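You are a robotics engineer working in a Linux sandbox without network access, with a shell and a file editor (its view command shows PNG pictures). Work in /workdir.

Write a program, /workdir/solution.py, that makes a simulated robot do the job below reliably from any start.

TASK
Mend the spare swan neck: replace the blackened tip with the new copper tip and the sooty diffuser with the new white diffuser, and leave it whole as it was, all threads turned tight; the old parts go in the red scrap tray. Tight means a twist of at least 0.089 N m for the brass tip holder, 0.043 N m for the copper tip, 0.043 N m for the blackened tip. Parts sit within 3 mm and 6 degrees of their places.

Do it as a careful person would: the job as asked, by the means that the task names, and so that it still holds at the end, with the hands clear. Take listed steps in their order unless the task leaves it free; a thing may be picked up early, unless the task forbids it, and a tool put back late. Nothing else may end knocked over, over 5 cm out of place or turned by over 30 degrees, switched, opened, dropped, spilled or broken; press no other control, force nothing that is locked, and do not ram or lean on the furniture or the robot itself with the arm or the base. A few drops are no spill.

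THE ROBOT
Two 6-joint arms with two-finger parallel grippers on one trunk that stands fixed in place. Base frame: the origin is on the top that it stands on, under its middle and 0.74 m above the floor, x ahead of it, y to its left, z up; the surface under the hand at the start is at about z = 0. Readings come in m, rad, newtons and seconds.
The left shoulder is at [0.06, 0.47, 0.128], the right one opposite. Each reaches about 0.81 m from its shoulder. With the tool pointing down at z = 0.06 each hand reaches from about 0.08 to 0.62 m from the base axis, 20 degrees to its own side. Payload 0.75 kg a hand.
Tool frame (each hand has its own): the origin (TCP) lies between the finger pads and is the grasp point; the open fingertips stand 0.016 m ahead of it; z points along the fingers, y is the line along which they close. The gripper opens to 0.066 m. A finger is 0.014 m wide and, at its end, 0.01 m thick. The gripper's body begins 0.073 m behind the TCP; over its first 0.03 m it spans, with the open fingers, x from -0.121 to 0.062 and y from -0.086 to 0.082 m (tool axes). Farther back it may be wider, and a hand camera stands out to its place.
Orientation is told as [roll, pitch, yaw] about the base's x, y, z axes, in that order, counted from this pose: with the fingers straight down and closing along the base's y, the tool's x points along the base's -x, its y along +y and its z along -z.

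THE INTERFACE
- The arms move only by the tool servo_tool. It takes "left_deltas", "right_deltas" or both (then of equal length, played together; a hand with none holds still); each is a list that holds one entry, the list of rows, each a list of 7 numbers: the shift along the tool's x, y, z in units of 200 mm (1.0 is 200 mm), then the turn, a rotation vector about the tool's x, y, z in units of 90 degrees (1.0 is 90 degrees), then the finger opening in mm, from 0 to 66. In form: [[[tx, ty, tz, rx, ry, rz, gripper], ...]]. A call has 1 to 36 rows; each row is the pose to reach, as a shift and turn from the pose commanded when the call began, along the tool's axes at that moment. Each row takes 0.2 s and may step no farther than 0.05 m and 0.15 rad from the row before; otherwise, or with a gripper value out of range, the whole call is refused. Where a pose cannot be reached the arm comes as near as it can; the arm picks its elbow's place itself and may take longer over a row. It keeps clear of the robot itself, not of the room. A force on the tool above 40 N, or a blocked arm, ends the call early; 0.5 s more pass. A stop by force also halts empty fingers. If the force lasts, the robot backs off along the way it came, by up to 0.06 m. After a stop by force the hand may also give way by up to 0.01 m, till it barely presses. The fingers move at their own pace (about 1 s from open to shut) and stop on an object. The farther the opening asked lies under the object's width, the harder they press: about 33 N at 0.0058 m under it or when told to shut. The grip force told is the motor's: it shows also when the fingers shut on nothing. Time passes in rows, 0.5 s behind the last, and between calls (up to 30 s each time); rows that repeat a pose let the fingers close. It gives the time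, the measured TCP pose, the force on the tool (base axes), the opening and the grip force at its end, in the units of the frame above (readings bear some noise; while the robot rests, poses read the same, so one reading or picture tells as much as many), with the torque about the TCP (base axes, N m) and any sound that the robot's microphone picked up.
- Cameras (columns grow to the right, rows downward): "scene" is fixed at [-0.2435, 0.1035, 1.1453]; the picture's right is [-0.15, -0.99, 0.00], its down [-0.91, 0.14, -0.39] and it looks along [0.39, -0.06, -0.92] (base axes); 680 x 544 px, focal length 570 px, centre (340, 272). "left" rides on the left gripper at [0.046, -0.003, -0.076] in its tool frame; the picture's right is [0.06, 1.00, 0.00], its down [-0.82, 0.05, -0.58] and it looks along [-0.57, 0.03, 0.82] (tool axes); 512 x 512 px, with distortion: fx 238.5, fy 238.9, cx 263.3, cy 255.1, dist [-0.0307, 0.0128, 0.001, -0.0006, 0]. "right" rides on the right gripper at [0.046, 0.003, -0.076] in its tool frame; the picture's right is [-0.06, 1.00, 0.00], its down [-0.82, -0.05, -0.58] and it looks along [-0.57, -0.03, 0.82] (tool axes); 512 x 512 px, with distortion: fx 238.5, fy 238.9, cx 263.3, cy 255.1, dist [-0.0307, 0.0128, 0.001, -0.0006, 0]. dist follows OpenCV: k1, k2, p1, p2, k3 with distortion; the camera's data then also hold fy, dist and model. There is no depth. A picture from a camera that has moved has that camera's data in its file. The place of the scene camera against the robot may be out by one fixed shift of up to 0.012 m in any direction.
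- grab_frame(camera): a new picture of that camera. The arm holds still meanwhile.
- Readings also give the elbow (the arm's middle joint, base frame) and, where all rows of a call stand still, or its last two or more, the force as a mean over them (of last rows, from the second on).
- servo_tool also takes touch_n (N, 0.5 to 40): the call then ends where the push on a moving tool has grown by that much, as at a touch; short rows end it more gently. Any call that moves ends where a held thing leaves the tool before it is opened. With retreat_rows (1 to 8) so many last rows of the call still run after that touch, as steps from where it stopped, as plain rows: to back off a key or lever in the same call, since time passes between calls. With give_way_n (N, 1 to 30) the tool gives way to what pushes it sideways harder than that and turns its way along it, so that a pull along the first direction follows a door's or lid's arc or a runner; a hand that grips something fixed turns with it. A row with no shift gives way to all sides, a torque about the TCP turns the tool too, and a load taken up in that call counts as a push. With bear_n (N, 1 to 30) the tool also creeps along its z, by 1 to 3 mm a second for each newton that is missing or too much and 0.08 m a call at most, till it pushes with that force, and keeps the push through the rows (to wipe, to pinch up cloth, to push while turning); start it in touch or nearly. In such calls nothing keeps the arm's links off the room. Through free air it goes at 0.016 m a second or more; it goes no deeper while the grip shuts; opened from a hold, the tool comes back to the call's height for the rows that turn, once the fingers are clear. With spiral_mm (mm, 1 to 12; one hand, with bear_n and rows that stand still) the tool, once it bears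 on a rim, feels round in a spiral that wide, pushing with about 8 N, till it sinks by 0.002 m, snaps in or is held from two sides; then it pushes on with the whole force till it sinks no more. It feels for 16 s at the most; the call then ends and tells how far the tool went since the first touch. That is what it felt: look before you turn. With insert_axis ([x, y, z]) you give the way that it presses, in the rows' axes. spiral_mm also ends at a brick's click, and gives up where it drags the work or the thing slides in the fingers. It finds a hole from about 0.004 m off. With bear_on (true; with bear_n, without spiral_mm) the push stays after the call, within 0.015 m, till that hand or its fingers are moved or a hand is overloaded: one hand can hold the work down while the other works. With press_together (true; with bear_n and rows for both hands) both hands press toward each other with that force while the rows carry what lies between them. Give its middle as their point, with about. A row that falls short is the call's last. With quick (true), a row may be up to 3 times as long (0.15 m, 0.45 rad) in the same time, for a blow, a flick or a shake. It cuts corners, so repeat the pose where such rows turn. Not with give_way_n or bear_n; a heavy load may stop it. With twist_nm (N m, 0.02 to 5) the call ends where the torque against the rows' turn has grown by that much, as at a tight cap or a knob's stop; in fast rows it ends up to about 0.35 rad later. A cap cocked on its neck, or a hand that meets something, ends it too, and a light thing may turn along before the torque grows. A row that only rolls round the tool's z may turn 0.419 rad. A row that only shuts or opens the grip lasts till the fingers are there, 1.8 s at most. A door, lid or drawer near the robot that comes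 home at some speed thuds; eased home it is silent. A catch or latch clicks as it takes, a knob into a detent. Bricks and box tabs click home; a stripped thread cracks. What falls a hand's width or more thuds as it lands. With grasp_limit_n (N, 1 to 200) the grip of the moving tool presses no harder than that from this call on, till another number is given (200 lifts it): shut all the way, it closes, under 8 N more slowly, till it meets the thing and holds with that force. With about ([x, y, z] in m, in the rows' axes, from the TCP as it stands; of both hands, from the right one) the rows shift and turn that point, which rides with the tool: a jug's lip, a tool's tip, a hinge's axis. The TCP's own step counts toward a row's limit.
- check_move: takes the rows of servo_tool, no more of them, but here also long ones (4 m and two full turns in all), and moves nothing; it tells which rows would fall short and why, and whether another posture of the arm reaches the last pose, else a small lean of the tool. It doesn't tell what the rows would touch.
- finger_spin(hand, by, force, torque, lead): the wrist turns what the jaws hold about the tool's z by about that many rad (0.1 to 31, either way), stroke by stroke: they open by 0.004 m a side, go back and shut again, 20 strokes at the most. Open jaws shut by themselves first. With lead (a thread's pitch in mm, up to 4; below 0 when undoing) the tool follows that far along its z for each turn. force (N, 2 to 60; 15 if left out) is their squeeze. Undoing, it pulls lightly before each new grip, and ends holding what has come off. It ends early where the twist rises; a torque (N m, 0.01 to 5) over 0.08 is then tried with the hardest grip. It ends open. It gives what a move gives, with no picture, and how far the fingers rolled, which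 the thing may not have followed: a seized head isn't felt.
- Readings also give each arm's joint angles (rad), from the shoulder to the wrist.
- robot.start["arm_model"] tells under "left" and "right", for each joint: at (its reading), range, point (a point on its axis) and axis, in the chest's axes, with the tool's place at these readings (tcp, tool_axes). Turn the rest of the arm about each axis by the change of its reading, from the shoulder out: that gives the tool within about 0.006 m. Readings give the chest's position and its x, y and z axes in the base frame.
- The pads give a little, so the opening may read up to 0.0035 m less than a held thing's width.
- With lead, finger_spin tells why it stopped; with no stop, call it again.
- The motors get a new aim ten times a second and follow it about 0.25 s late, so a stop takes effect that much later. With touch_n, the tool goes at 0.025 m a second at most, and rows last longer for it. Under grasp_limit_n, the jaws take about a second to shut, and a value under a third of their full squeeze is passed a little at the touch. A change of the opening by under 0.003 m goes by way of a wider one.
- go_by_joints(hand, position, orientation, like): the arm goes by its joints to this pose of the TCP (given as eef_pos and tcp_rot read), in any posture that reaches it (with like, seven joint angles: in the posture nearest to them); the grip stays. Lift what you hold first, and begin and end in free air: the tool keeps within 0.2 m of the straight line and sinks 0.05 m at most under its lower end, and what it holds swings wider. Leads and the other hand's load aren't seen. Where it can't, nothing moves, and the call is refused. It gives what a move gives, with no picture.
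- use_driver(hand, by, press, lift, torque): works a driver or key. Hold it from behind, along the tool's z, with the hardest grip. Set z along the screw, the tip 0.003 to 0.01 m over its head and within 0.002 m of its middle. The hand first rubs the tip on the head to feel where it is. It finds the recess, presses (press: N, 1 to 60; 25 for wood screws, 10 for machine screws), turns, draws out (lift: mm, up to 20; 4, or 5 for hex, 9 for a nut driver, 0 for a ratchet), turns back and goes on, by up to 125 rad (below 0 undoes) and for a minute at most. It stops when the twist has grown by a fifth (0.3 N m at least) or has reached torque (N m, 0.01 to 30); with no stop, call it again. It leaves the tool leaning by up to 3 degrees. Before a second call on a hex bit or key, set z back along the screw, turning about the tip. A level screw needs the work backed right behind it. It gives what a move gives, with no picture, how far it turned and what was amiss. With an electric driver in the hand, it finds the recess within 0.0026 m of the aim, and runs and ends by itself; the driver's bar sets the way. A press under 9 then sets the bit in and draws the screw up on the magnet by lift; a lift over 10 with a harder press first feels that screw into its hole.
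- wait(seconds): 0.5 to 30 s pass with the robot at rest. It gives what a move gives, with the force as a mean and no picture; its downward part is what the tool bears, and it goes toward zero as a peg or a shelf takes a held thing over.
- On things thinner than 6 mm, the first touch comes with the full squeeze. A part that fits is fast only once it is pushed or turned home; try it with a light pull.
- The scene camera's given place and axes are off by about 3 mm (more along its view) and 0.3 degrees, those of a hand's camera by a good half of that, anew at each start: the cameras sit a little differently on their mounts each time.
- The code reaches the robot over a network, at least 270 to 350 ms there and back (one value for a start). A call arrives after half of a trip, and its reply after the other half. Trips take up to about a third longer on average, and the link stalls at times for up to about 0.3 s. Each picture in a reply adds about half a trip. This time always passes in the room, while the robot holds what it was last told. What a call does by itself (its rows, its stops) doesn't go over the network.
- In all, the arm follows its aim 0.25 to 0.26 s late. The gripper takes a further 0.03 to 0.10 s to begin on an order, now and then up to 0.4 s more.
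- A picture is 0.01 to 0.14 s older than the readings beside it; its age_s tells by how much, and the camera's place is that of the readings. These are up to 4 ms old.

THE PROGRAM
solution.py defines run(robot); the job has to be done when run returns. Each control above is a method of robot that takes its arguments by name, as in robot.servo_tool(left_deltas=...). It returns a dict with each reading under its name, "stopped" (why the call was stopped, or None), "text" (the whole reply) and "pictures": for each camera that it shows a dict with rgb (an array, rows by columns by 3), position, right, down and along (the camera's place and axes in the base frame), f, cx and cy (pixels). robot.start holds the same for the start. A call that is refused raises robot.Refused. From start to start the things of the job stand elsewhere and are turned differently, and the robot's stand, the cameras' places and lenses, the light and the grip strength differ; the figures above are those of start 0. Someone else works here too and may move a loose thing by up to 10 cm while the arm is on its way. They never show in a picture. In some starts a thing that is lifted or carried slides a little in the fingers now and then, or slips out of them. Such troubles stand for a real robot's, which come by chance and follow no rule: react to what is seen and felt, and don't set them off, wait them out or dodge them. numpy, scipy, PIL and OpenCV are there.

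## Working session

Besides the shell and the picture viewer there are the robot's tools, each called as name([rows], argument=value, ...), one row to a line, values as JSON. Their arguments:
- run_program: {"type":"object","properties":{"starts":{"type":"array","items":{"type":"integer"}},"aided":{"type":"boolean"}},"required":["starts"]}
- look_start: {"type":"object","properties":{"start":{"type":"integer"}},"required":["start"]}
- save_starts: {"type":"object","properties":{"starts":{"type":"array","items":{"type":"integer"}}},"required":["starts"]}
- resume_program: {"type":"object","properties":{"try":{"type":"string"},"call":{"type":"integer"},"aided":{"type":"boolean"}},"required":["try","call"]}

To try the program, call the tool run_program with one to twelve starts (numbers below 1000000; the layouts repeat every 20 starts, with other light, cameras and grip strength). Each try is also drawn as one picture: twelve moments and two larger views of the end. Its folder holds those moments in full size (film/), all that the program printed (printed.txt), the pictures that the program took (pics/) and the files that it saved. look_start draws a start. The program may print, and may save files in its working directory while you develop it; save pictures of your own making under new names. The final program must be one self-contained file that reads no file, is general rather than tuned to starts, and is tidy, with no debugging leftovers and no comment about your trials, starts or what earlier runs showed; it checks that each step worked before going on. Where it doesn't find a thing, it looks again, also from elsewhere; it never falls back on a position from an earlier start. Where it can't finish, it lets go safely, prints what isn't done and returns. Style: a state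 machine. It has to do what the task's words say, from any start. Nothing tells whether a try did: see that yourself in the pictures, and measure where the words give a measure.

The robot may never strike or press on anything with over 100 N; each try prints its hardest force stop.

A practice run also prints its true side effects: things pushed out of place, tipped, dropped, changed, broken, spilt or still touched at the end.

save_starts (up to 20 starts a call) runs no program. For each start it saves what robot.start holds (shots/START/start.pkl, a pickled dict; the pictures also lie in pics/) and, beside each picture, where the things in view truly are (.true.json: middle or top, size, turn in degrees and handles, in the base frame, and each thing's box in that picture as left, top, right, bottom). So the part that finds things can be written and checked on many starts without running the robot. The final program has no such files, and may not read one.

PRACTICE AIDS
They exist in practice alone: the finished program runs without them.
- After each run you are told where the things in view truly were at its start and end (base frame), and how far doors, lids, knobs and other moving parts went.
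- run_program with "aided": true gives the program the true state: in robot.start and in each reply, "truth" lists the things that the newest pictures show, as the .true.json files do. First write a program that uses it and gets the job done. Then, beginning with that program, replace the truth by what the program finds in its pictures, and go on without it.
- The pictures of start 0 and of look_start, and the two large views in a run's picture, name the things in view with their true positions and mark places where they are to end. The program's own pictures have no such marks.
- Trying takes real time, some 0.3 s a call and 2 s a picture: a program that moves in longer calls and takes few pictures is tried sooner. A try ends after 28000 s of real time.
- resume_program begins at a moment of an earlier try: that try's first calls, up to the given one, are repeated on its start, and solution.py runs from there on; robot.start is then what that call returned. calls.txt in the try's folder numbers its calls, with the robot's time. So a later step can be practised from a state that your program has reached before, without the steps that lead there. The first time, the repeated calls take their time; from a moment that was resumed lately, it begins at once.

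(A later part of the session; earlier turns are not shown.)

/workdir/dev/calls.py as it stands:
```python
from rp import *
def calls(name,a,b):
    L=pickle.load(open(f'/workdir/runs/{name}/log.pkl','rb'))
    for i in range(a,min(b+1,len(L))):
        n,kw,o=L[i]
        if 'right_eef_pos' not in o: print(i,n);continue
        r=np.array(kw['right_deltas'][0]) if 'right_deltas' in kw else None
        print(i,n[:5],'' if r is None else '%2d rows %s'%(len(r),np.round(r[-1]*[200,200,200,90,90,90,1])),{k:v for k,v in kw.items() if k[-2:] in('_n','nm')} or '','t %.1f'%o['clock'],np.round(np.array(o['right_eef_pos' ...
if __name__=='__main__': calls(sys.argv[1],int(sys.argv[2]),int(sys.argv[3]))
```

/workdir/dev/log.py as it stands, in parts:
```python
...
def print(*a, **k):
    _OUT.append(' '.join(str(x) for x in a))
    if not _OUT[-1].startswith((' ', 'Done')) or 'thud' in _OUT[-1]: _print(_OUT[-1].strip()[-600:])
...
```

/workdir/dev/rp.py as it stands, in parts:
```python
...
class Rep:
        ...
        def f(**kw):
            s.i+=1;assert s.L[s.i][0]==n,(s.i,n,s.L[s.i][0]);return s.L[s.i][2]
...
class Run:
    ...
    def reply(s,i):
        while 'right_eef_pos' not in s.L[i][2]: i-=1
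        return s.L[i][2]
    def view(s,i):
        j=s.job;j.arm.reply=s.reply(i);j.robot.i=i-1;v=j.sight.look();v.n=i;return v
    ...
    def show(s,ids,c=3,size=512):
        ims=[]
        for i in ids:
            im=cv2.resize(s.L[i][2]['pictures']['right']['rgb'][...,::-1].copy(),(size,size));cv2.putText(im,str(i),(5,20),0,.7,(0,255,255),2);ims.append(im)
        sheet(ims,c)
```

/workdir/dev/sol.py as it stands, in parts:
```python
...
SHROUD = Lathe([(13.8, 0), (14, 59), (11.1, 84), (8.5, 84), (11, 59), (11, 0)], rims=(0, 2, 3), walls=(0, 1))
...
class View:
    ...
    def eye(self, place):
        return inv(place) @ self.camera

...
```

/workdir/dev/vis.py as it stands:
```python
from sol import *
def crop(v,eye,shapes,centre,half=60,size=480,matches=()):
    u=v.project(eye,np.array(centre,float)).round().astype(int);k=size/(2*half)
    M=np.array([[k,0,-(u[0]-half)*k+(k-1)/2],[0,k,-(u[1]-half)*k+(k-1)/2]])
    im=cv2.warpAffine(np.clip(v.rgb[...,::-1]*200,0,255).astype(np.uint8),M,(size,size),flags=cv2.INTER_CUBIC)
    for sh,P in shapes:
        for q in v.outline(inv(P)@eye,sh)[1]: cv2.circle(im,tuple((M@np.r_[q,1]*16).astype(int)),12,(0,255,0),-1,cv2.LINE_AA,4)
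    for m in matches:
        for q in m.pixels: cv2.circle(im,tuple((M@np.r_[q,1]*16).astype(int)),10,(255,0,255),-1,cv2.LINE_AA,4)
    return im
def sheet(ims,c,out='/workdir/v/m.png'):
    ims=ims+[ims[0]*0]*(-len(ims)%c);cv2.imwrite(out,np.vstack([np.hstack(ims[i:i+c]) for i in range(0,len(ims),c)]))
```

View /workdir/runs/039_start10/film.png

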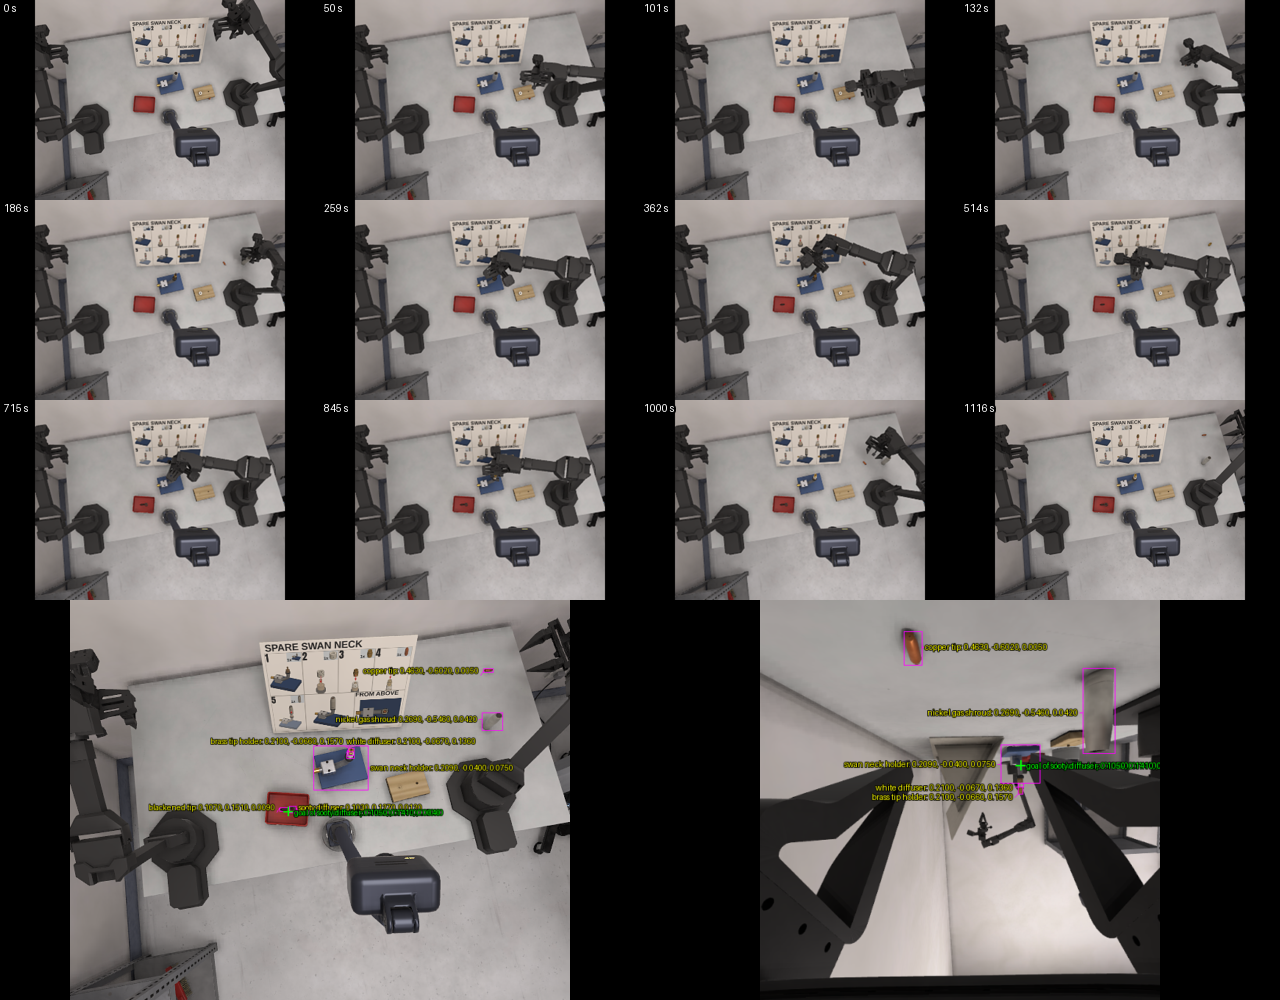

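```bash
cd /workdir && head -22 runs/039_start19/detail.txt | sed 's/swan.*coppe/coppe/' | cut -c1-170; echo; sed 's/swan.*coppe/coppe/' runs/039_start3/detail.txt | sed -n '4,30p' | cut -c1-190; echo ...; grep -A150 'Done: screw the copper' runs/039_start3/detail.txt | sed 's/swan.*nicke/nicke/; s/ black.*//' | cut -c1-170
```

```text
    errors [ 0.   0.8 -0.7 -2.4 -0.7  0.3 -1.3  1. ] [188.9 -94.5  -1.1] [ 105.9 -281.1   -2.1]
    candidates [24] [([96.0, -255.0, 18.0], [0.0, -0.0, 1.0]), ([96.0, -255.0, 18.0], [0.0, -0.0, 1.0])]
    candidates [24] [([71.0, -326.0, -2.0], [-0.0, -0.0, 1.0])]
  [24] t=58 -> take_up  tool [  94.6 -278.6  160.2] w 0.0657 
    refine [31] at [  75.5 -324.1   10.4] moved [ 4.5  2.4 12.3] tilt [-3.7 -1.4] share 0.75
  [31] t=88 -> grip_loose  tool [  74.6 -280.7  140.4] w 0.0496 coppe[  71 -324   29]/-24/6 nicke[181 -93 154]/-113/0 black[181 -93 179]/-113/0 brass[181 -93 157]/-113/0
    grip 1 [1.47, -0.5, 2.74, 0.04, 0.92, -0.01] z [-0.0, -0.0, -1.0] room 1.0
    grip_loose [37] at [  75.8 -322.6   10.5] moved [0.3 1.5 0. ] tilt [-3.7 -1.4] share 0.69
grip_loose: the fingers have not closed on the copper tip
  [47] t=122 -> find  tool [  80.3 -280.5  149.3] w 0.0209 
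    refine [54] at [  67.8 -331.4   -8.2] moved [ -9.2  -9.3 -17.9] tilt [-4.3 -3.7] share 0.53
  [54] t=138 -> grip_loose  tool [  79.2 -281.4  140.5] w 0.0501 coppe[  62 -341    5]/-9/90 nicke[181 -93 154]/-113/0 black[181 -93 179]/-113/0 brass[181 -93 157]/-113/0
    grip 101 [1.32, -0.23, 2.6, 0.19, 1.1, 0.3] z [-0.21, -0.27, -0.94] room -2.9
    grip_loose [160] at [  66.  -332.8   -8.4] moved [-1.8 -1.4  0. ] tilt [-4.3 -3.7] share 0.35
grip_loose: the copper tip has moved
  [164] t=218 -> find  tool [  81.4 -280.8  150.5] w 0.0361 
    refine [171] at [  68.2 -331.9  -13.6] moved [-0.  -0.8 -5.3] tilt [-4.1 -4.4] share 0.48
    candidates [174] [([68.0, -328.0, 3.0], [-0.2, -1.0, 0.0]), ([68.0, -328.0, 3.0], [-0.2, -1.0, 0.0]), ([69.0, -328.0, 3.0], [-0.2, -1.0, 0.0])]
    refine [178] at [  69.7 -327.5   -1.9] moved [ 4.8  1.8 -0.4] tilt [-10.8 -56.3] share 0.76
    refine [178] at [  64.  -356.9   -0.4] moved [ 3.9 -0.6  0.4] tilt [11.2 56. ] share 0.62
  [178] t=253 -> grip_loose  tool [  68.2 -280.2  140.9] w 0.0499 coppe[  62 -341    5]/-9/90 nicke[181 -93 154]/-113/0 black[181 -93 179]/-113/0 brass[181 -93 157]/-113/
grip_loose: the hand cannot get at the copper tip

  [24] t=56 -> take_up  tool [  95.2 -246.1  158.6] w 0.0655 
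  [25] t=69 -> grip_mounted  tool [  95.2 -245.9  159.7] w 0.0498 
    track_neck [31] at [152.5 -79.5  -2. ] moved [-0.4  0.1 -0. ] tilt [ 0. -0.] share 0.87
  [33] t=85 -> lift  tool [152.4 -79.7 163.2] w 0.0267 coppe[ 130 -366   15]/-117/0 nicke[159 -79 154]/-144/0 black[159 -79 179]/-144/0 red s[157 155  14]/-104/0 brass[159 -79 157]/-144/0
      [35] heard: pop
    look [36] at [151.9 -80.8 203.6] moved [ 0.4 -0.  -0.2] tilt [0.1 0.5] share 0.75
  [36] t=91 -> deliver  tool [151.9 -80.8 256.7] w 0.0266 
      [39] heard: thud
park: the part has slipped out of the fingers
  [42] t=105 -> find  tool [ 268.2 -420.6  213.2] w 0.0393 
    shows_on_neck [48] at [152.  -79.2 106.4] moved [  0.1  -0.2 -19.6] tilt [ 0. -0.] share 0.33
    candidates [50] [([340.0, -408.0, 11.0], [-1.0, -0.2, -0.0]), ([340.0, -408.0, 11.0], [-1.0, -0.2, -0.0])]
    refine [55] at [ 340.4 -408.2   10.4] moved [ 0.7  0.  -0.3] tilt [-56.3 -10.8] share 0.55
    refine [55] at [ 258.3 -422.6   10.9] moved [-1.9  0.8  1. ] tilt [56.6  8.8] share 0.72
  [55] t=143 -> grip_loose  tool [ 299.  -415.7  139.8] w 0.0499 coppe[ 130 -366   15]/-117/0 nicke[ 306 -415   14]/99/90 black[159 -79 179]/-144/0 brass[159 -79 157]/-144/0 sooty[159 -79 13
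    grip 1 [0.22, -0.08, 2.46, 0.01, 0.72, 0.1] z [-0.0, -0.0, -1.0] room 1.5
    grip_loose [61] at [ 258.7 -423.6   10.9] moved [-0.  -1.   0.2] tilt [56.6  8.8] share 0.81
  [64] t=161 -> lift  tool [ 301.  -415.5   15.4] w 0.0267 coppe[ 130 -366   15]/-117/0 nicke[ 306 -414   14]/99/90 black[159 -79 179]/-144/0 brass[159 -79 157]/-144/0 sooty[159 -79 136]/-14
    look [67] at [ 256.8 -422.9   36.5] moved [ 0.  -0.   0.3] tilt [56.6  8.9] share 0.69
  [67] t=166 -> deliver  tool [ 299.1 -416.2   40.8] w 0.0267 
    look [71] at [ 399.6 -499.7   30.2] moved [0.1 0.  0.1] tilt [ 19.2 -54. ] share 0.71
    lower left -0.4 calls 1 [False]
  [77] t=190 -> find  tool [ 416.  -539.7   55.8] w 0.0463 
    refine [82] at [ 401.8 -499.     9.7] moved [1.5 2.4 0.2] tilt [ 18.7 -54.2] share 0.76
    refine [82] at [ 436.3 -576.1    8.8] moved [ 2.3 -9.3 -0.4] tilt [-19.4  53.9] share 0.47
  [82] t=200 -> grip_loose  tool [ 414.9 -539.9  140. ] w 0.0505 coppe[ 130 -366   15]/-117/0 nicke[ 422 -536   14]/19/90 black[159 -79 179]/-144/0 brass[159 -79 157]/-144/0 sooty[159 -79 13
    grip 1 [-0.5, 0.66, 1.6, 0.57, 1.58, -2.56] z [-0.26, 0.74, -0.62] room 1.4
...
Done: screw the copper tip in
    refine [660] at [ 271.9 -419.5   -2.6] moved [ 0.9  0.3 -0.9] tilt [-0.1 -0. ] share 0.78
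  [660] t=1380 -> grip_loose  tool [ 272.1 -419.8  140.6] w 0.0504 nicke[ 278 -418   42]/-43/0
    grip 1 [0.23, -0.27, 2.5, 0.01, 0.87, 0.03] z [-0.0, -0.0, -1.0] room 31.8
    grip_loose [666] at [ 272.1 -419.6   -2.6] moved [ 0.2 -0.2  0. ] tilt [-0.1 -0. ] share 0.69
  [672] t=1405 -> lift  tool [ 272.4 -419.5   50.7] w 0.0269 nicke[ 278 -418   42]/-43/0
    look [675] at [ 269.8 -420.6   12.9] moved [ -1.6  -0.  -10.4] tilt [0.1 0.1] share 0.16
  [675] t=1410 -> deliver  tool [ 271.8 -420.    76.6] w 0.0262 
mount: the part has slipped out of the fingers
  [679] t=1418 -> find  tool [ 273.8 -421.   255.9] w 0.0388 
    shows_on_neck [684] at [151.9 -82.3 107.5] moved [  0.   -0.1 -18.5] tilt [0. 0.] share 0.35
    candidates [686] [([253.0, -339.0, 11.0], [0.3, -1.0, 0.0])]
    refine [691] at [ 249.8 -339.9    8.9] moved [ 2.3 -3.1  0.1] tilt [ 16.1 -55. ] share 0.52
    refine [691] at [ 280.5 -418.4    5.9] moved [ 7.4 -2.1 -0.1] tilt [-15.7  55.1] share 0.33
  [691] t=1454 -> grip_loose  tool [ 265.  -378.8  138.9] w 0.0500 nicke[ 268 -379   14]/14/90
    grip 1 [-0.26, 0.22, 2.47, 0.82, 1.14, -2.7] z [-0.22, 0.75, -0.62] room 0.7
    grip_loose [697] at [ 251.7 -342.8    9. ] moved [-0.   1.1  3.3] tilt [ 16.1 -55. ] share 0.31
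grip_loose: the shroud has moved
  [701] t=1478 -> find  tool [ 280.6 -456.5  149.7] w 0.0549 
    refine [709] at [ 250.2 -340.2    8.8] moved [0.1 0.3 0.4] tilt [ 15.7 -55.1] share 0.52
    refine [709] at [ 279.7 -418.9    3.6] moved [ 6.8 -6.5 -0.1] tilt [-15.4  55.1] share 0.34
  [709] t=1500 -> grip_loose  tool [ 262.2 -380.1  140. ] w 0.0499 nicke[ 268 -379   14]/14/90
    grip 1 [-0.27, 0.21, 2.48, 0.82, 1.13, -2.7] z [-0.21, 0.75, -0.62] room 0.8
    grip_loose [715] at [ 251.5 -343.     8.9] moved [-0.   0.5  3.1] tilt [ 15.7 -55.1] share 0.31
grip_loose: the shroud has moved
  [719] t=1524 -> find  tool [ 280.  -456.4  149.1] w 0.0548 
    refine [727] at [ 250.1 -340.1    8.9] moved [-0.2 -0.  -0.1] tilt [ 15.5 -55.1] share 0.53
    refine [727] at [ 279.6 -419.     5.8] moved [ 4.8 -6.7  0.2] tilt [-15.1  55.3] share 0.33
  [727] t=1546 -> grip_loose  tool [ 261.3 -380.8  139.2] w 0.0501 nicke[ 268 -379   14]/14/90
    grip 1 [0.42, -0.15, 2.55, 0.01, 0.7, 1.74] z [-0.0, -0.0, -1.0] room 0.2
    grip_loose [733] at [ 250.3 -339.7    8.9] moved [ 0.   0.3 -0.4] tilt [ 15.5 -55.1] share 0.41
  [739] t=1572 -> lift  tool [ 260.4 -379.6   15.5] w 0.0263 nicke[ 267 -379   13]/16/90
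    look [742] at [ 248.4 -339.8   32.8] moved [ 0.9  0.  -0.2] tilt [ 15.5 -55.1] share 0.38
  [742] t=1577 -> deliver  tool [ 259.7 -379.6   40.4] w 0.0263 
park: the part has slipped out of the fingers
  [746] t=1586 -> find  tool [ 259.1 -381.1  239.7] w 0.0387 
    shows_on_neck [751] at [151.7 -82.3 108. ] moved [  0.   -0.1 -18. ] tilt [0. 0.] share 0.34
    candidates [753] [([328.0, -473.0, 11.0], [-0.3, 0.9, -0.0]), ([329.0, -473.0, 11.0], [-0.3, 0.9, -0.0])]
    refine [758] at [ 334.5 -471.5    6.1] moved [ 5.1 -6.1 -1. ] tilt [-19.8  53.7] share 0.45
    refine [758] at [ 306.7 -391.3    7.4] moved [1.6 7.9 0.3] tilt [ 19. -54.] share 0.31
    candidates [761] [([296.0, -395.0, 11.0], [0.4, -0.9, 0.1]), ([329.0, -473.0, 11.0], [-0.3, 1.0, -0.1]), ([348.0, -458.0, 11.0], [-0.6, 0.8, -0.1])]
    refine [766] at [ 298.2 -395.1    8.5] moved [2.7 1.7 0.5] tilt [ 21.8 -52.8] share 0.60
    refine [766] at [ 338.3 -469.    13.2] moved [ 4.  -8.3 -0.5] tilt [-22.7  52.3] share 0.35
  [766] t=1644 -> grip_loose  tool [ 313.1 -433.9  139.9] w 0.0498 nicke[ 320 -432   14]/-159/90
    grip 1 [-0.35, 0.37, 2.17, 0.65, 1.32, -2.66] z [-0.3, 0.72, -0.62] room 2.8
    grip_loose [772] at [ 300.8 -399.     8.9] moved [-0.   0.9  4.6] tilt [ 21.8 -52.8] share 0.38
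grip_loose: the shroud has moved
  [776] t=1667 -> find  tool [ 341.9 -508.   149.8] w 0.0553 
    refine [784] at [ 298.8 -394.8    8.1] moved [ 0.4  0.6 -0.1] tilt [ 21.1 -53.1] share 0.56
    refine [784] at [ 336.5 -469.8   15.7] moved [-1.2 -7.   0. ] tilt [-21.2  53.1] share 0.49
  [784] t=1690 -> grip_loose  tool [ 314.6 -434.1  139.8] w 0.0500 nicke[ 320 -432   14]/-159/90
    grip 1 [-0.35, 0.36, 2.18, 0.65, 1.31, -2.66] z [-0.29, 0.73, -0.62] room 2.5
    grip_loose [790] at [ 299.9 -397.6    8.4] moved [0.  0.1 3. ] tilt [ 21.1 -53.1] share 0.42
  [795] t=1714 -> lift  tool [ 317.6 -442.6   14.9] w 0.0264 nicke[ 320 -432   13]/-158/90
    look [798] at [ 310.4 -426.7   28.9] moved [-2.  0. -1.] tilt [ 21.6 -52.9] share 0.36
  [798] t=1719 -> deliver  tool [ 329.  -472.2   37.9] w 0.0264 
    look [802] at [ 267.2 -421.1   14.5] moved [-2.1  0.  -1.6] tilt [0.1 0. ] share 0.48
    lower left 5.1 calls 1 [True]
    park [810] at [ 274.3 -419.7    2.4] moved [ 4.1 -0.7 -0. ] tilt [0.  0.1] share 0.39
park: the shroud does not stand where it was put
  [814] t=1756 -> find  tool [ 330.1 -406.2  150.1] w 0.0584 
    refine [821] at [ 273.6 -419.3    4.5] moved [ 3.6 -0.1  2.2] tilt [0.  0.1] share 0.40
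    candidates [824] [([274.0, -420.0, -3.0], [0.0, -0.0, 1.0])]
    refine [828] at [ 273.6 -419.2    3.7] moved [-0.4  1.3  6.4] tilt [0. 0.] share 0.42
    candidates [830] [([274.0, -418.0, -3.0], [0.0, 0.0, 1.0])]
    candidates [832] []
    candidates [834] []
    candidates [836] []
    candidates [838] []
    candidates [840] []
    candidates [842] []
    candidates [845] [([274.0, -420.0, -3.0], [0.0, -0.0, 1.0])]
    candidates [847] [([274.0, -420.0, -3.0], [-0.0, -0.0, 1.0])]
    candidates [849] [([355.0, -154.0, 11.0], [-0.2, -1.0, 0.1])]
    refine [853] at [ 366.5 -155.5   11.6] moved [-0.7 11.6 -1.2] tilt [-14.  -55.3] share 0.24
    refine [853] at [ 347.7 -235.1   19.2] moved [ -0.8 -13.1   3.1] tilt [12.1 55.7] share 0.22
    candidates [856] []
find: the shroud is not to be seen
  [859] t=1914 -> find  tool [ 200.6 -601.2  290.1] w 0.0623 
  [859] t=1914 -> withdraw  tool [ 200.6 -601.2  290.1] w 0.0623 
Not done: push the shroud on
cpu 129 calls 862 pics 159
```

```bash
cd /workdir/dev && python3 -c "
from rp import *
R=Run('039_start10')
for i in R.pics:
    if 40<i<56 or 455<i:
        t=[t for t in R.L[i][2]['truth'] if 'copper' in t['name']];print(i,R.reply(i)['clock'],[(x['centre'],x['yaw'],x['tilt']) for x in t])
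R=Run('039_start3')
for i in R.pics:
    if 670<i<690 or 735<i<830:
        t=[t for t in R.L[i][2]['truth'] if 'shroud' in t['name']];print(i,[(x['centre'],x['yaw'],x['tilt']) for x in t],end=';')
R.show([675,689,691,697,756,758,764,766,772,798,802,821],4,384)
"; echo; python3 calls.py 039_start10 47 53 | cut -c1-150;python3 calls.py 039_start10 462 479 | cut -c1-190; python3 calls.py 039_start19 36 46 | cut -c1-150
```

```text
42 112.0 [([0.072, -0.269, 0.043], 80.0, 0)]
46 124.3 [([0.271, -0.427, 0.035], 5.0, 0)]
53 136.1 [([0.286, -0.421, 0.005], -72.0, 90)]
457 1034.0 [([0.29, -0.424, 0.032], 118.0, 90)]
461 1047.8 [([0.387, -0.633, 0.022], 7.0, 92)]
469 1062.3 [([0.388, -0.633, 0.005], 1.0, 90)]
471 1068.1 [([0.388, -0.633, 0.005], 1.0, 90)]
477 1081.6 [([0.463, -0.602, 0.005], -4.0, 90)]
675 [([0.277, -0.418, 0.043], -35.0, 2)];682 [([0.268, -0.379, 0.014], 14.0, 90)];684 [([0.268, -0.379, 0.014], 14.0, 90)];686 [([0.268, -0.379, 0.014], 14.0, 90)];689 [([0.268, -0.379, 0.014], 14.0, 90)];742 [([0.266, -0.379, 0.038], 16.0, 90)];749 [([0.32, -0.432, 0.014], -159.0, 90)];751 [([0.32, -0.432, 0.014], -159.0, 90)];753 [([0.32, -0.432, 0.014], -159.0, 90)];756 [([0.32, -0.432, 0.014], -159.0, 90)];758 [([0.32, -0.432, 0.014], -159.0, 90)];761 [([0.32, -0.432, 0.014], -159.0, 90)];764 [([0.32, -0.432, 0.014], -159.0, 90)];766 [([0.32, -0.432, 0.014], -159.0, 90)];772 [([0.32, -0.432, 0.014], -159.0, 90)];782 [([0.32, -0.432, 0.014], -159.0, 90)];784 [([0.32, -0.432, 0.014], -159.0, 90)];790 [([0.32, -0.432, 0.014], -159.0, 90)];798 [([0.332, -0.462, 0.036], -156.0, 90)];802 [([0.275, -0.419, 0.055], 178.0, 177)];810 [([0.28, -0.418, 0.042], 178.0, 180)];819 [([0.28, -0.418, 0.042], 178.0, 180)];821 [([0.28, -0.418, 0.042], 178.0, 180)];824 [([0.28, -0.418, 0.042], 178.0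, 180)];826 [([0.28, -0.418, 0.042], 178.0, 180)];828 [([0.28, -0.418, 0.042], 178.0, 180)];
47 servo  5 rows [ 1.  1. 14. -0.  0. -0.  0.]  t 126.8 [ 269.7 -429.    40.7] w 0.0082 g 33 F [0.6, -0.7, -1.1]  
48 servo  4 rows [ 0.  0. -0. -0. -0. -0.  0.]  t 128.5 [ 270.  -428.9   40.9] w 0.0082 g 33 F [2.2, -0.7, -0.8]  
49 servo 10 rows [ 4.  1. 14. -0.  1. -0.  0.] {'touch_n': 20} t 131.4 [ 273.3 -427.8   35.4] w 0.0087 g 33 F [-1.6, -0.2, 16.9]  
50 go_by   t 132.5 [ 273.6 -427.8   35.5] w 0.0087 g 33 F [-0.2, -0.7, 6.4]  
51 servo  2 rows [ 0.  0.  0.  0.  0.  0. 28.]  t 134.0 [ 273.5 -427.3   35.6] w 0.0286 g 0 F [0.8, 0.7, -0.7]  
52 servo  6 rows [ -1.  -1. -21.  -0.  -0.   0.  28.]  t 136.1 [ 273.2 -428.    55.5] w 0.0286 g 0 F [0.7, 0.7, -0.8]  
53 grab_frame
462 servo  5 rows [ 2.  0. 15. -0.  0. -0.  0.]  t 1050.3 [ 385.9 -637.8   19.6] w 0.0085 g 33 F [0.5, -0.5, -0.7]  
463 servo 11 rows [ 3. -3. 18.  1.  1. -0.  0.] {'touch_n': 20} t 1053.6 [ 386.2 -638.    16.5] w 0.0085 g 33 F [-1.4, 2.2, 7.0]  the row's line, as far along as the tool got 
464 go_by   t 1054.7 [ 386.2 -638.    16.7] w 0.0085 g 33 F [-0.7, 1.0, 0.7]  
465 servo  2 rows [ 0.  0.  0.  0.  0.  0. 28.]  t 1056.2 [ 386.5 -638.2   16.8] w 0.0286 g 0 F [0.9, -1.1, 0.1]  
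466 servo  6 rows [ -1.   0. -22.  -0.  -0.   0.  28.]  t 1058.2 [ 386.4 -638.9   38.4] w 0.0286 g 0 F [1.1, -1.0, 0.0]  
467 servo  2 rows [ 0.  0.  0.  0.  0.  0. 50.]  t 1059.9 [ 386.1 -639.1   38.5] w 0.0506 g 0 F [-1.5, 0.6, -1.5]  
468 servo  7 rows [  -0.   -1. -100.    0.   -1.   -5.   50.]  t 1062.3 [ 385.9 -636.   138. ] w 0.0506 g 0 F [-0.4, 0.3, -0.6]  
469 grab_frame
470 servo 22 rows [  -0.    0.   -0.   -0.   -0. -115.   50.]  t 1068.1 [ 386.8 -636.   137.6] w 0.0506 g 0 F [1.2, -1.1, 0.1]  
471 grab_frame
472 check_move
473 servo  2 rows [ 0.  0.  0.  0.  0.  0. 24.]  t 1071.3 [ 386.7 -636.1  137.7] w 0.0245 g 0 F [0.9, -0.6, -0.5]  
474 servo  7 rows [  4.  -5. -91.   0.   0.   0.  24.]  t 1073.6 [ 386.5 -636.6  229.1] w 0.0245 g 0 F [1.2, -0.5, 0.7]  
475 servo 18 rows [ 19. -28.   2.  -0.   0. -83.  24.]  t 1078.2 [ 385.  -669.9  228.4] w 0.0245 g 0 F [-1.9, 1.1, -1.6]  
476 servo 13 rows [-18.  -6. 201.  10. -52.  22.  24.]  t 1081.6 [ 380.9 -663.7   26.1] w 0.0245 g 0 F [-1.3, 0.4, -0.5]  
477 grab_frame
478 go_by   t 1083.3 [ 381.  -663.8   26.2] w 0.0245 g 0 F [-0.7, -0.1, -0.7]  
479 servo  2 rows [ 0.  0.  0.  0.  0.  0. 37.]  t 1084.7 [ 380.6 -664.1   26.1] w 0.0364 g 0 F [0.0, 0.3, -0.1]  
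36 servo  9 rows [ 42.  -7. 165.   0.   0.   2.  24.]  t 102.9 [  67.1 -327.9   66.3] w 0.0246 g 0 F [0.2, 0.6, -1.0]  
37 grab_frame
38 servo  7 rows [-2. -2. 31.  0.  0.  0. 24.]  t 105.8 [  67.6 -327.4   36.7] w 0.0243 g 0 F [-0.7, -4.1, 17.3]  
39 servo  4 rows [ 0. -0. -0. -0. -0. -0. 24.]  t 107.4 [  67.6 -327.4   36.6] w 0.0243 g 0 F [-2.2, -7.5, 17.6]  
40 servo  4 rows [ 0.  0.  0. -0. -0.  0. 24.]  t 109.1 [  67.7 -327.4   36.7] w 0.0242 g 0 F [-2.3, -6.8, 16.2]  
41 servo  4 rows [ 0.  0.  0. -0. -0.  0. 24.]  t 110.8 [  67.7 -327.4   36.7] w 0.0242 g 0 F [-2.8, -7.7, 15.0]  
42 servo  4 rows [ 0.  0.  0. -0. -0.  0. 24.]  t 112.5 [  67.7 -327.4   36.7] w 0.0242 g 0 F [-2.8, -8.0, 17.5]  
43 servo  2 rows [0. 0. 0. 0. 0. 0. 0.]  t 114.2 [  69.1 -326.6   36.6] w 0.0000 g 24 F [0.4, -7.2, 11.0]  
44 go_by   t 115.3 [  69.1 -326.6   36.7] w 0.0000 g 24 F [0.5, 0.4, 0.0]  
45 servo  2 rows [ 0.  0.  0.  0.  0.  0. 20.]  t 116.9 [  68.7 -326.4   36.8] w 0.0209 g 0 F [-0.8, 1.2, 0.3]  
46 servo  8 rows [ -0.   2. -20.  -0.  -0.  -0.  20.]  t 119.5 [  68.1 -326.8   56.2] w 0.0209 g 0 F [0.3, 0.5, -2.1]  
```

View /workdir/v/m.png

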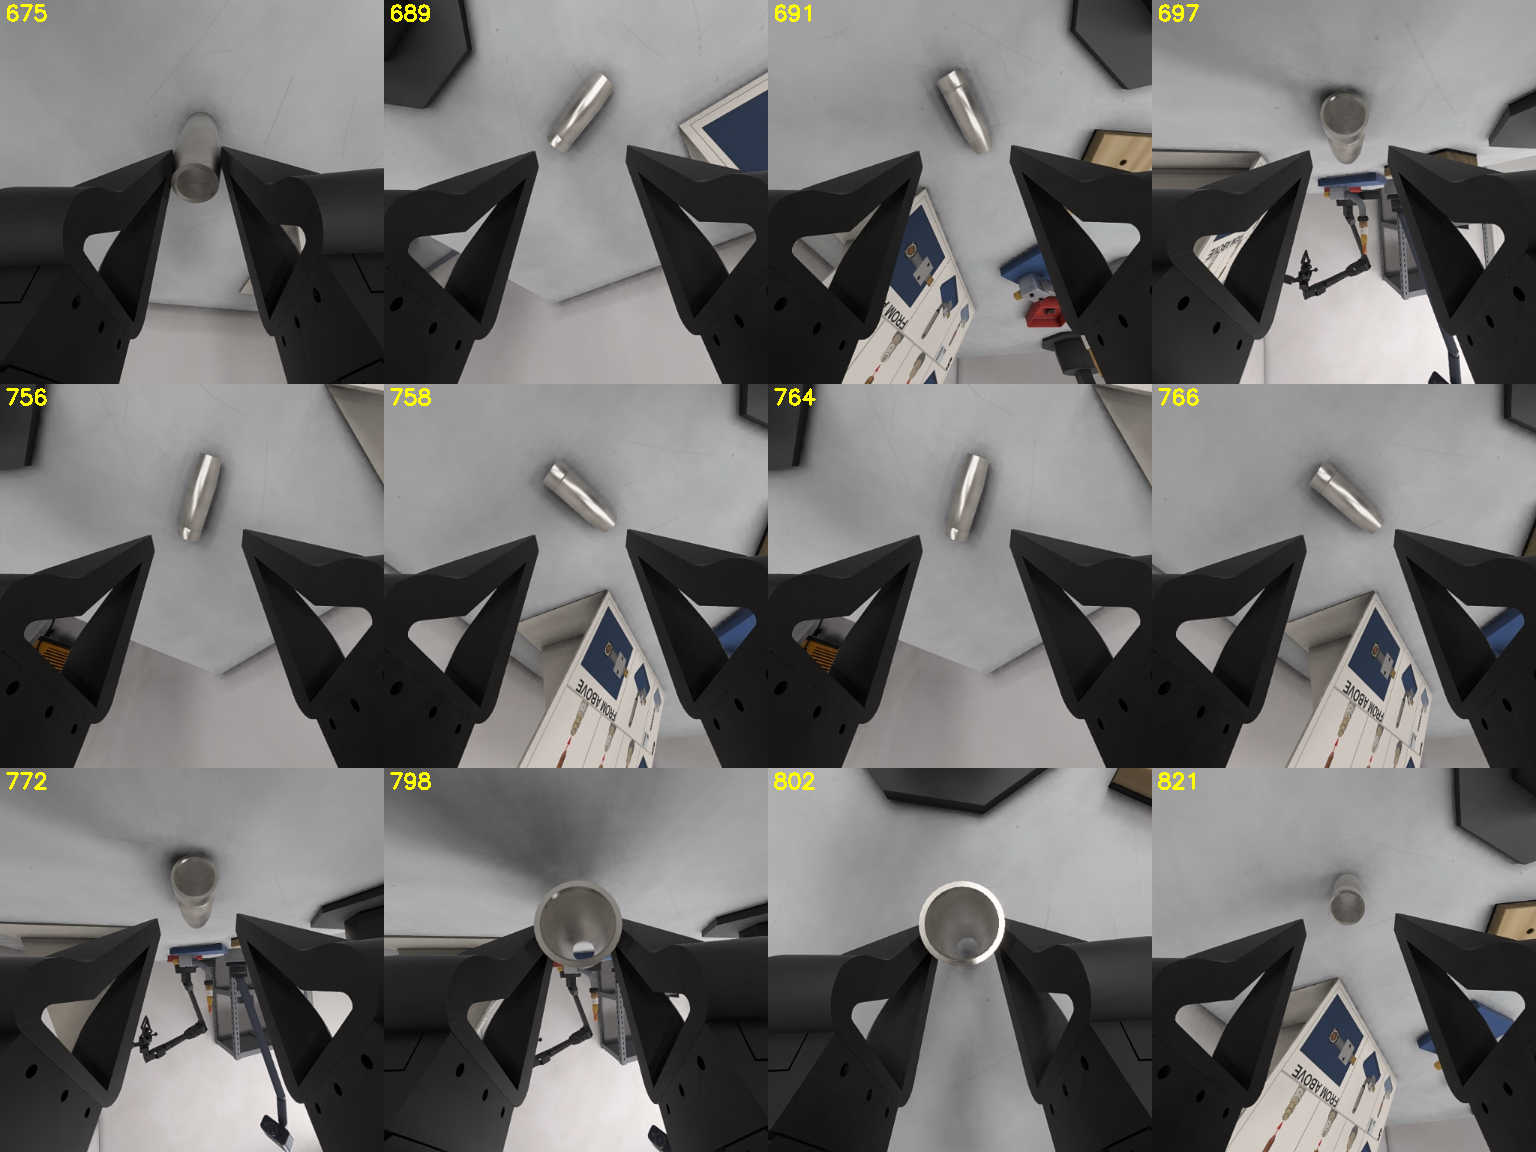

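```bash
cd /workdir/dev && sed 's/swan.*coppe/coppe/; s/ nicke.*//' ../runs/039_start3/detail.txt | awk '/Done: screw the holder on/,/Done: screw the copper/' | cut -c1-150 | grep -v track_neck | head -60; python3 -c "
from rp import *
R=Run('039_start3');ims=[]
F=[f for f in R.F if f[0]=='refine' and f[3]==['SHROUD'] and f[1][-1] in (55,691,766)]
for who,ns,cams,sh,P,share,m in F:
    for n in ns:
        v=R.view(n);ims.append(crop(v,v.eye(P),[(SHROUD,np.eye(4))],[0,0,.042],75,384));cv2.putText(ims[-1],'%d %.2f z%.1f'%(n,share,P[2,3]*1000),(5,20),0,.6,(0,255,255),2)
sheet(ims,4)
"
```

```text
Done: screw the holder on
    refine [423] at [ 122.8 -366.8   -1.4] moved [0.1 0.5 1.5] tilt [-0.4  0.2] share 0.82
  [423] t=950 -> grip_loose  tool [ 158.9 -307.2  140.2] w 0.0500 coppe[ 130 -366   15]/-117/0
    grip 21 [1.1, -0.38, 2.72, -0.04, 0.95, -0.16] z [-0.05, -0.19, -0.98] room 9.7
    grip_loose [449] at [ 123.2 -366.8   -1.4] moved [0.4 0.  0. ] tilt [-0.4  0.2] share 0.96
grip_loose: the arm was held up (out of reach)
  [454] t=986 -> find  tool [ 156.1 -305.7  150.1] w 0.0369 
    refine [461] at [ 122.6 -366.8   -2.8] moved [-0.6 -0.  -1.4] tilt [-0.1 -0.2] share 0.83
  [461] t=1002 -> grip_loose  tool [ 159.  -307.7  139.9] w 0.0499 coppe[ 130 -366   15]/-117/0
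    grip 24 [1.03, -0.23, 2.64, 0.01, 1.03, 0.03] z [-0.18, -0.29, -0.94] room 6.1
    grip_loose [490] at [ 122.6 -367.4   -2.8] moved [ 0.1 -0.6 -0. ] tilt [-0.1 -0.2] share 0.72
  [495] t=1038 -> lift  tool [ 124.4 -364.7   21.6] w 0.0087 coppe[ 130 -366   15]/-117/0
    look [498] at [ 128.4 -358.7   27.3] moved [ 0.8 -0.   2.4] tilt [-0.5 -0.4] share 0.61
  [498] t=1043 -> deliver  tool [ 129.5 -356.7   49.3] w 0.0087 
    look [502] at [ 268.9 -539.    16.3] moved [ 0.1 -0.  -0.8] tilt [ 0.1 -0. ] share 0.57
    lower left 1.2 calls 1 [True]
    park [509] at [ 269.1 -540.5   -1.5] moved [-0.1 -0.7 -0. ] tilt [-0.  0.] share 0.60
  [509] t=1068 -> find  tool [ 285.  -545.1   57.7] w 0.0284 
    refine [516] at [ 269.1 -539.6   -2.1] moved [-0.2  0.8 -0.7] tilt [-0.  -0.4] share 0.94
  [516] t=1084 -> grip_loose  tool [ 268.8 -540.7  139.6] w 0.0507 coppe[ 276 -538   15]/167/0
    grip 1 [-0.32, -0.18, 2.53, 0.01, 0.75, 0.03] z [-0.0, 0.0, -1.0] room 5.5
    grip_loose [522] at [ 269.4 -539.8   -2.1] moved [ 0.3 -0.1 -0. ] tilt [-0.  -0.4] share 0.94
  [526] t=1106 -> lift  tool [ 269.1 -539.7   22.6] w 0.0083 coppe[ 276 -538   15]/168/0
    look [529] at [ 269.9 -540.6   23. ] moved [ 0.4 -0.  -1. ] tilt [0.5 0. ] share 0.71
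  [529] t=1111 -> deliver  tool [ 269.4 -540.4   48.7] w 0.0086 
      [530] heard: thud
mount: the part has slipped out of the fingers
  [533] t=1120 -> find  tool [ 268.4 -540.6  260.6] w 0.0206 
    shows_on_neck [541] at [153.9 -80.6 159.5] moved [-1.5  0.5 -4.5] tilt [0. 0.] share 0.36
    candidates [545] [([269.0, -540.0, -3.0], [-0.0, -0.0, 1.0]), ([279.0, -539.0, 2.0], [-1.0, -0.2, 0.0])]
    refine [549] at [ 268.6 -540.5   -1.5] moved [-0.3 -0.2  1.3] tilt [ 0.  -0.5] share 0.95
  [549] t=1163 -> grip_loose  tool [ 268.2 -540.3  140. ] w 0.0498 coppe[ 276 -539   15]/175/0
    grip 1 [-0.33, -0.19, 2.53, 0.01, 0.75, -0.27] z [-0.0, 0.0, -1.0] room 8.1
    grip_loose [555] at [ 268.7 -540.7   -1.5] moved [ 0.1 -0.2 -0. ] tilt [ 0.  -0.5] share 0.94
  [561] t=1188 -> lift  tool [ 267.4 -540.3   23. ] w 0.0083 coppe[ 276 -539   15]/174/0
    look [564] at [ 267.7 -540.6   23.6] moved [ 0.2 -0.  -1.5] tilt [ 0.4 -0. ] share 0.68
  [564] t=1193 -> deliver  tool [ 266.3 -540.5   49.7] w 0.0083 
    look [568] at [151.4 -82.8 215.6] moved [ 0.1 -0.  -0.2] tilt [-0.1 -0.1] share 0.57
    look [572] at [152.1 -80.2 178. ] moved [-0.1 -0.   0.1] tilt [ 0.  -0.1] share 0.64
    look [576] at [152.4 -80.8 169.1] moved [-0.1 -0.   0.1] tilt [-0.1  0. ] share 0.61
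    lower left 0.3 calls 1 [False]
  [578] t=1224 -> screw  tool [153.5 -79.4 192.4] w 0.0084 
    pull False [192.2, 192.2, 192.1]
    settle 6
    tighten False 1 4 2
    tighten True 2 0 4 3 0 2 4 5 1 0 4 3 -2 3 5 1 1 2 3 4 1 4 3 -1 2 4 4 9 7 7 12 13
  [647] t=1349 -> check  tool [152.  -82.2 188.8] w 0.0286 
    shows_on_neck [653] at [151.9 -82.2 161.4] moved [-0.2 -0.4 -2.6] tilt [0. 0.] share 0.81
  [653] t=1361 -> next_step  tool [151.8 -81.8 223.5] w 0.0286 coppe[158 -82 179]/42/0
Done: screw the copper tip in
```

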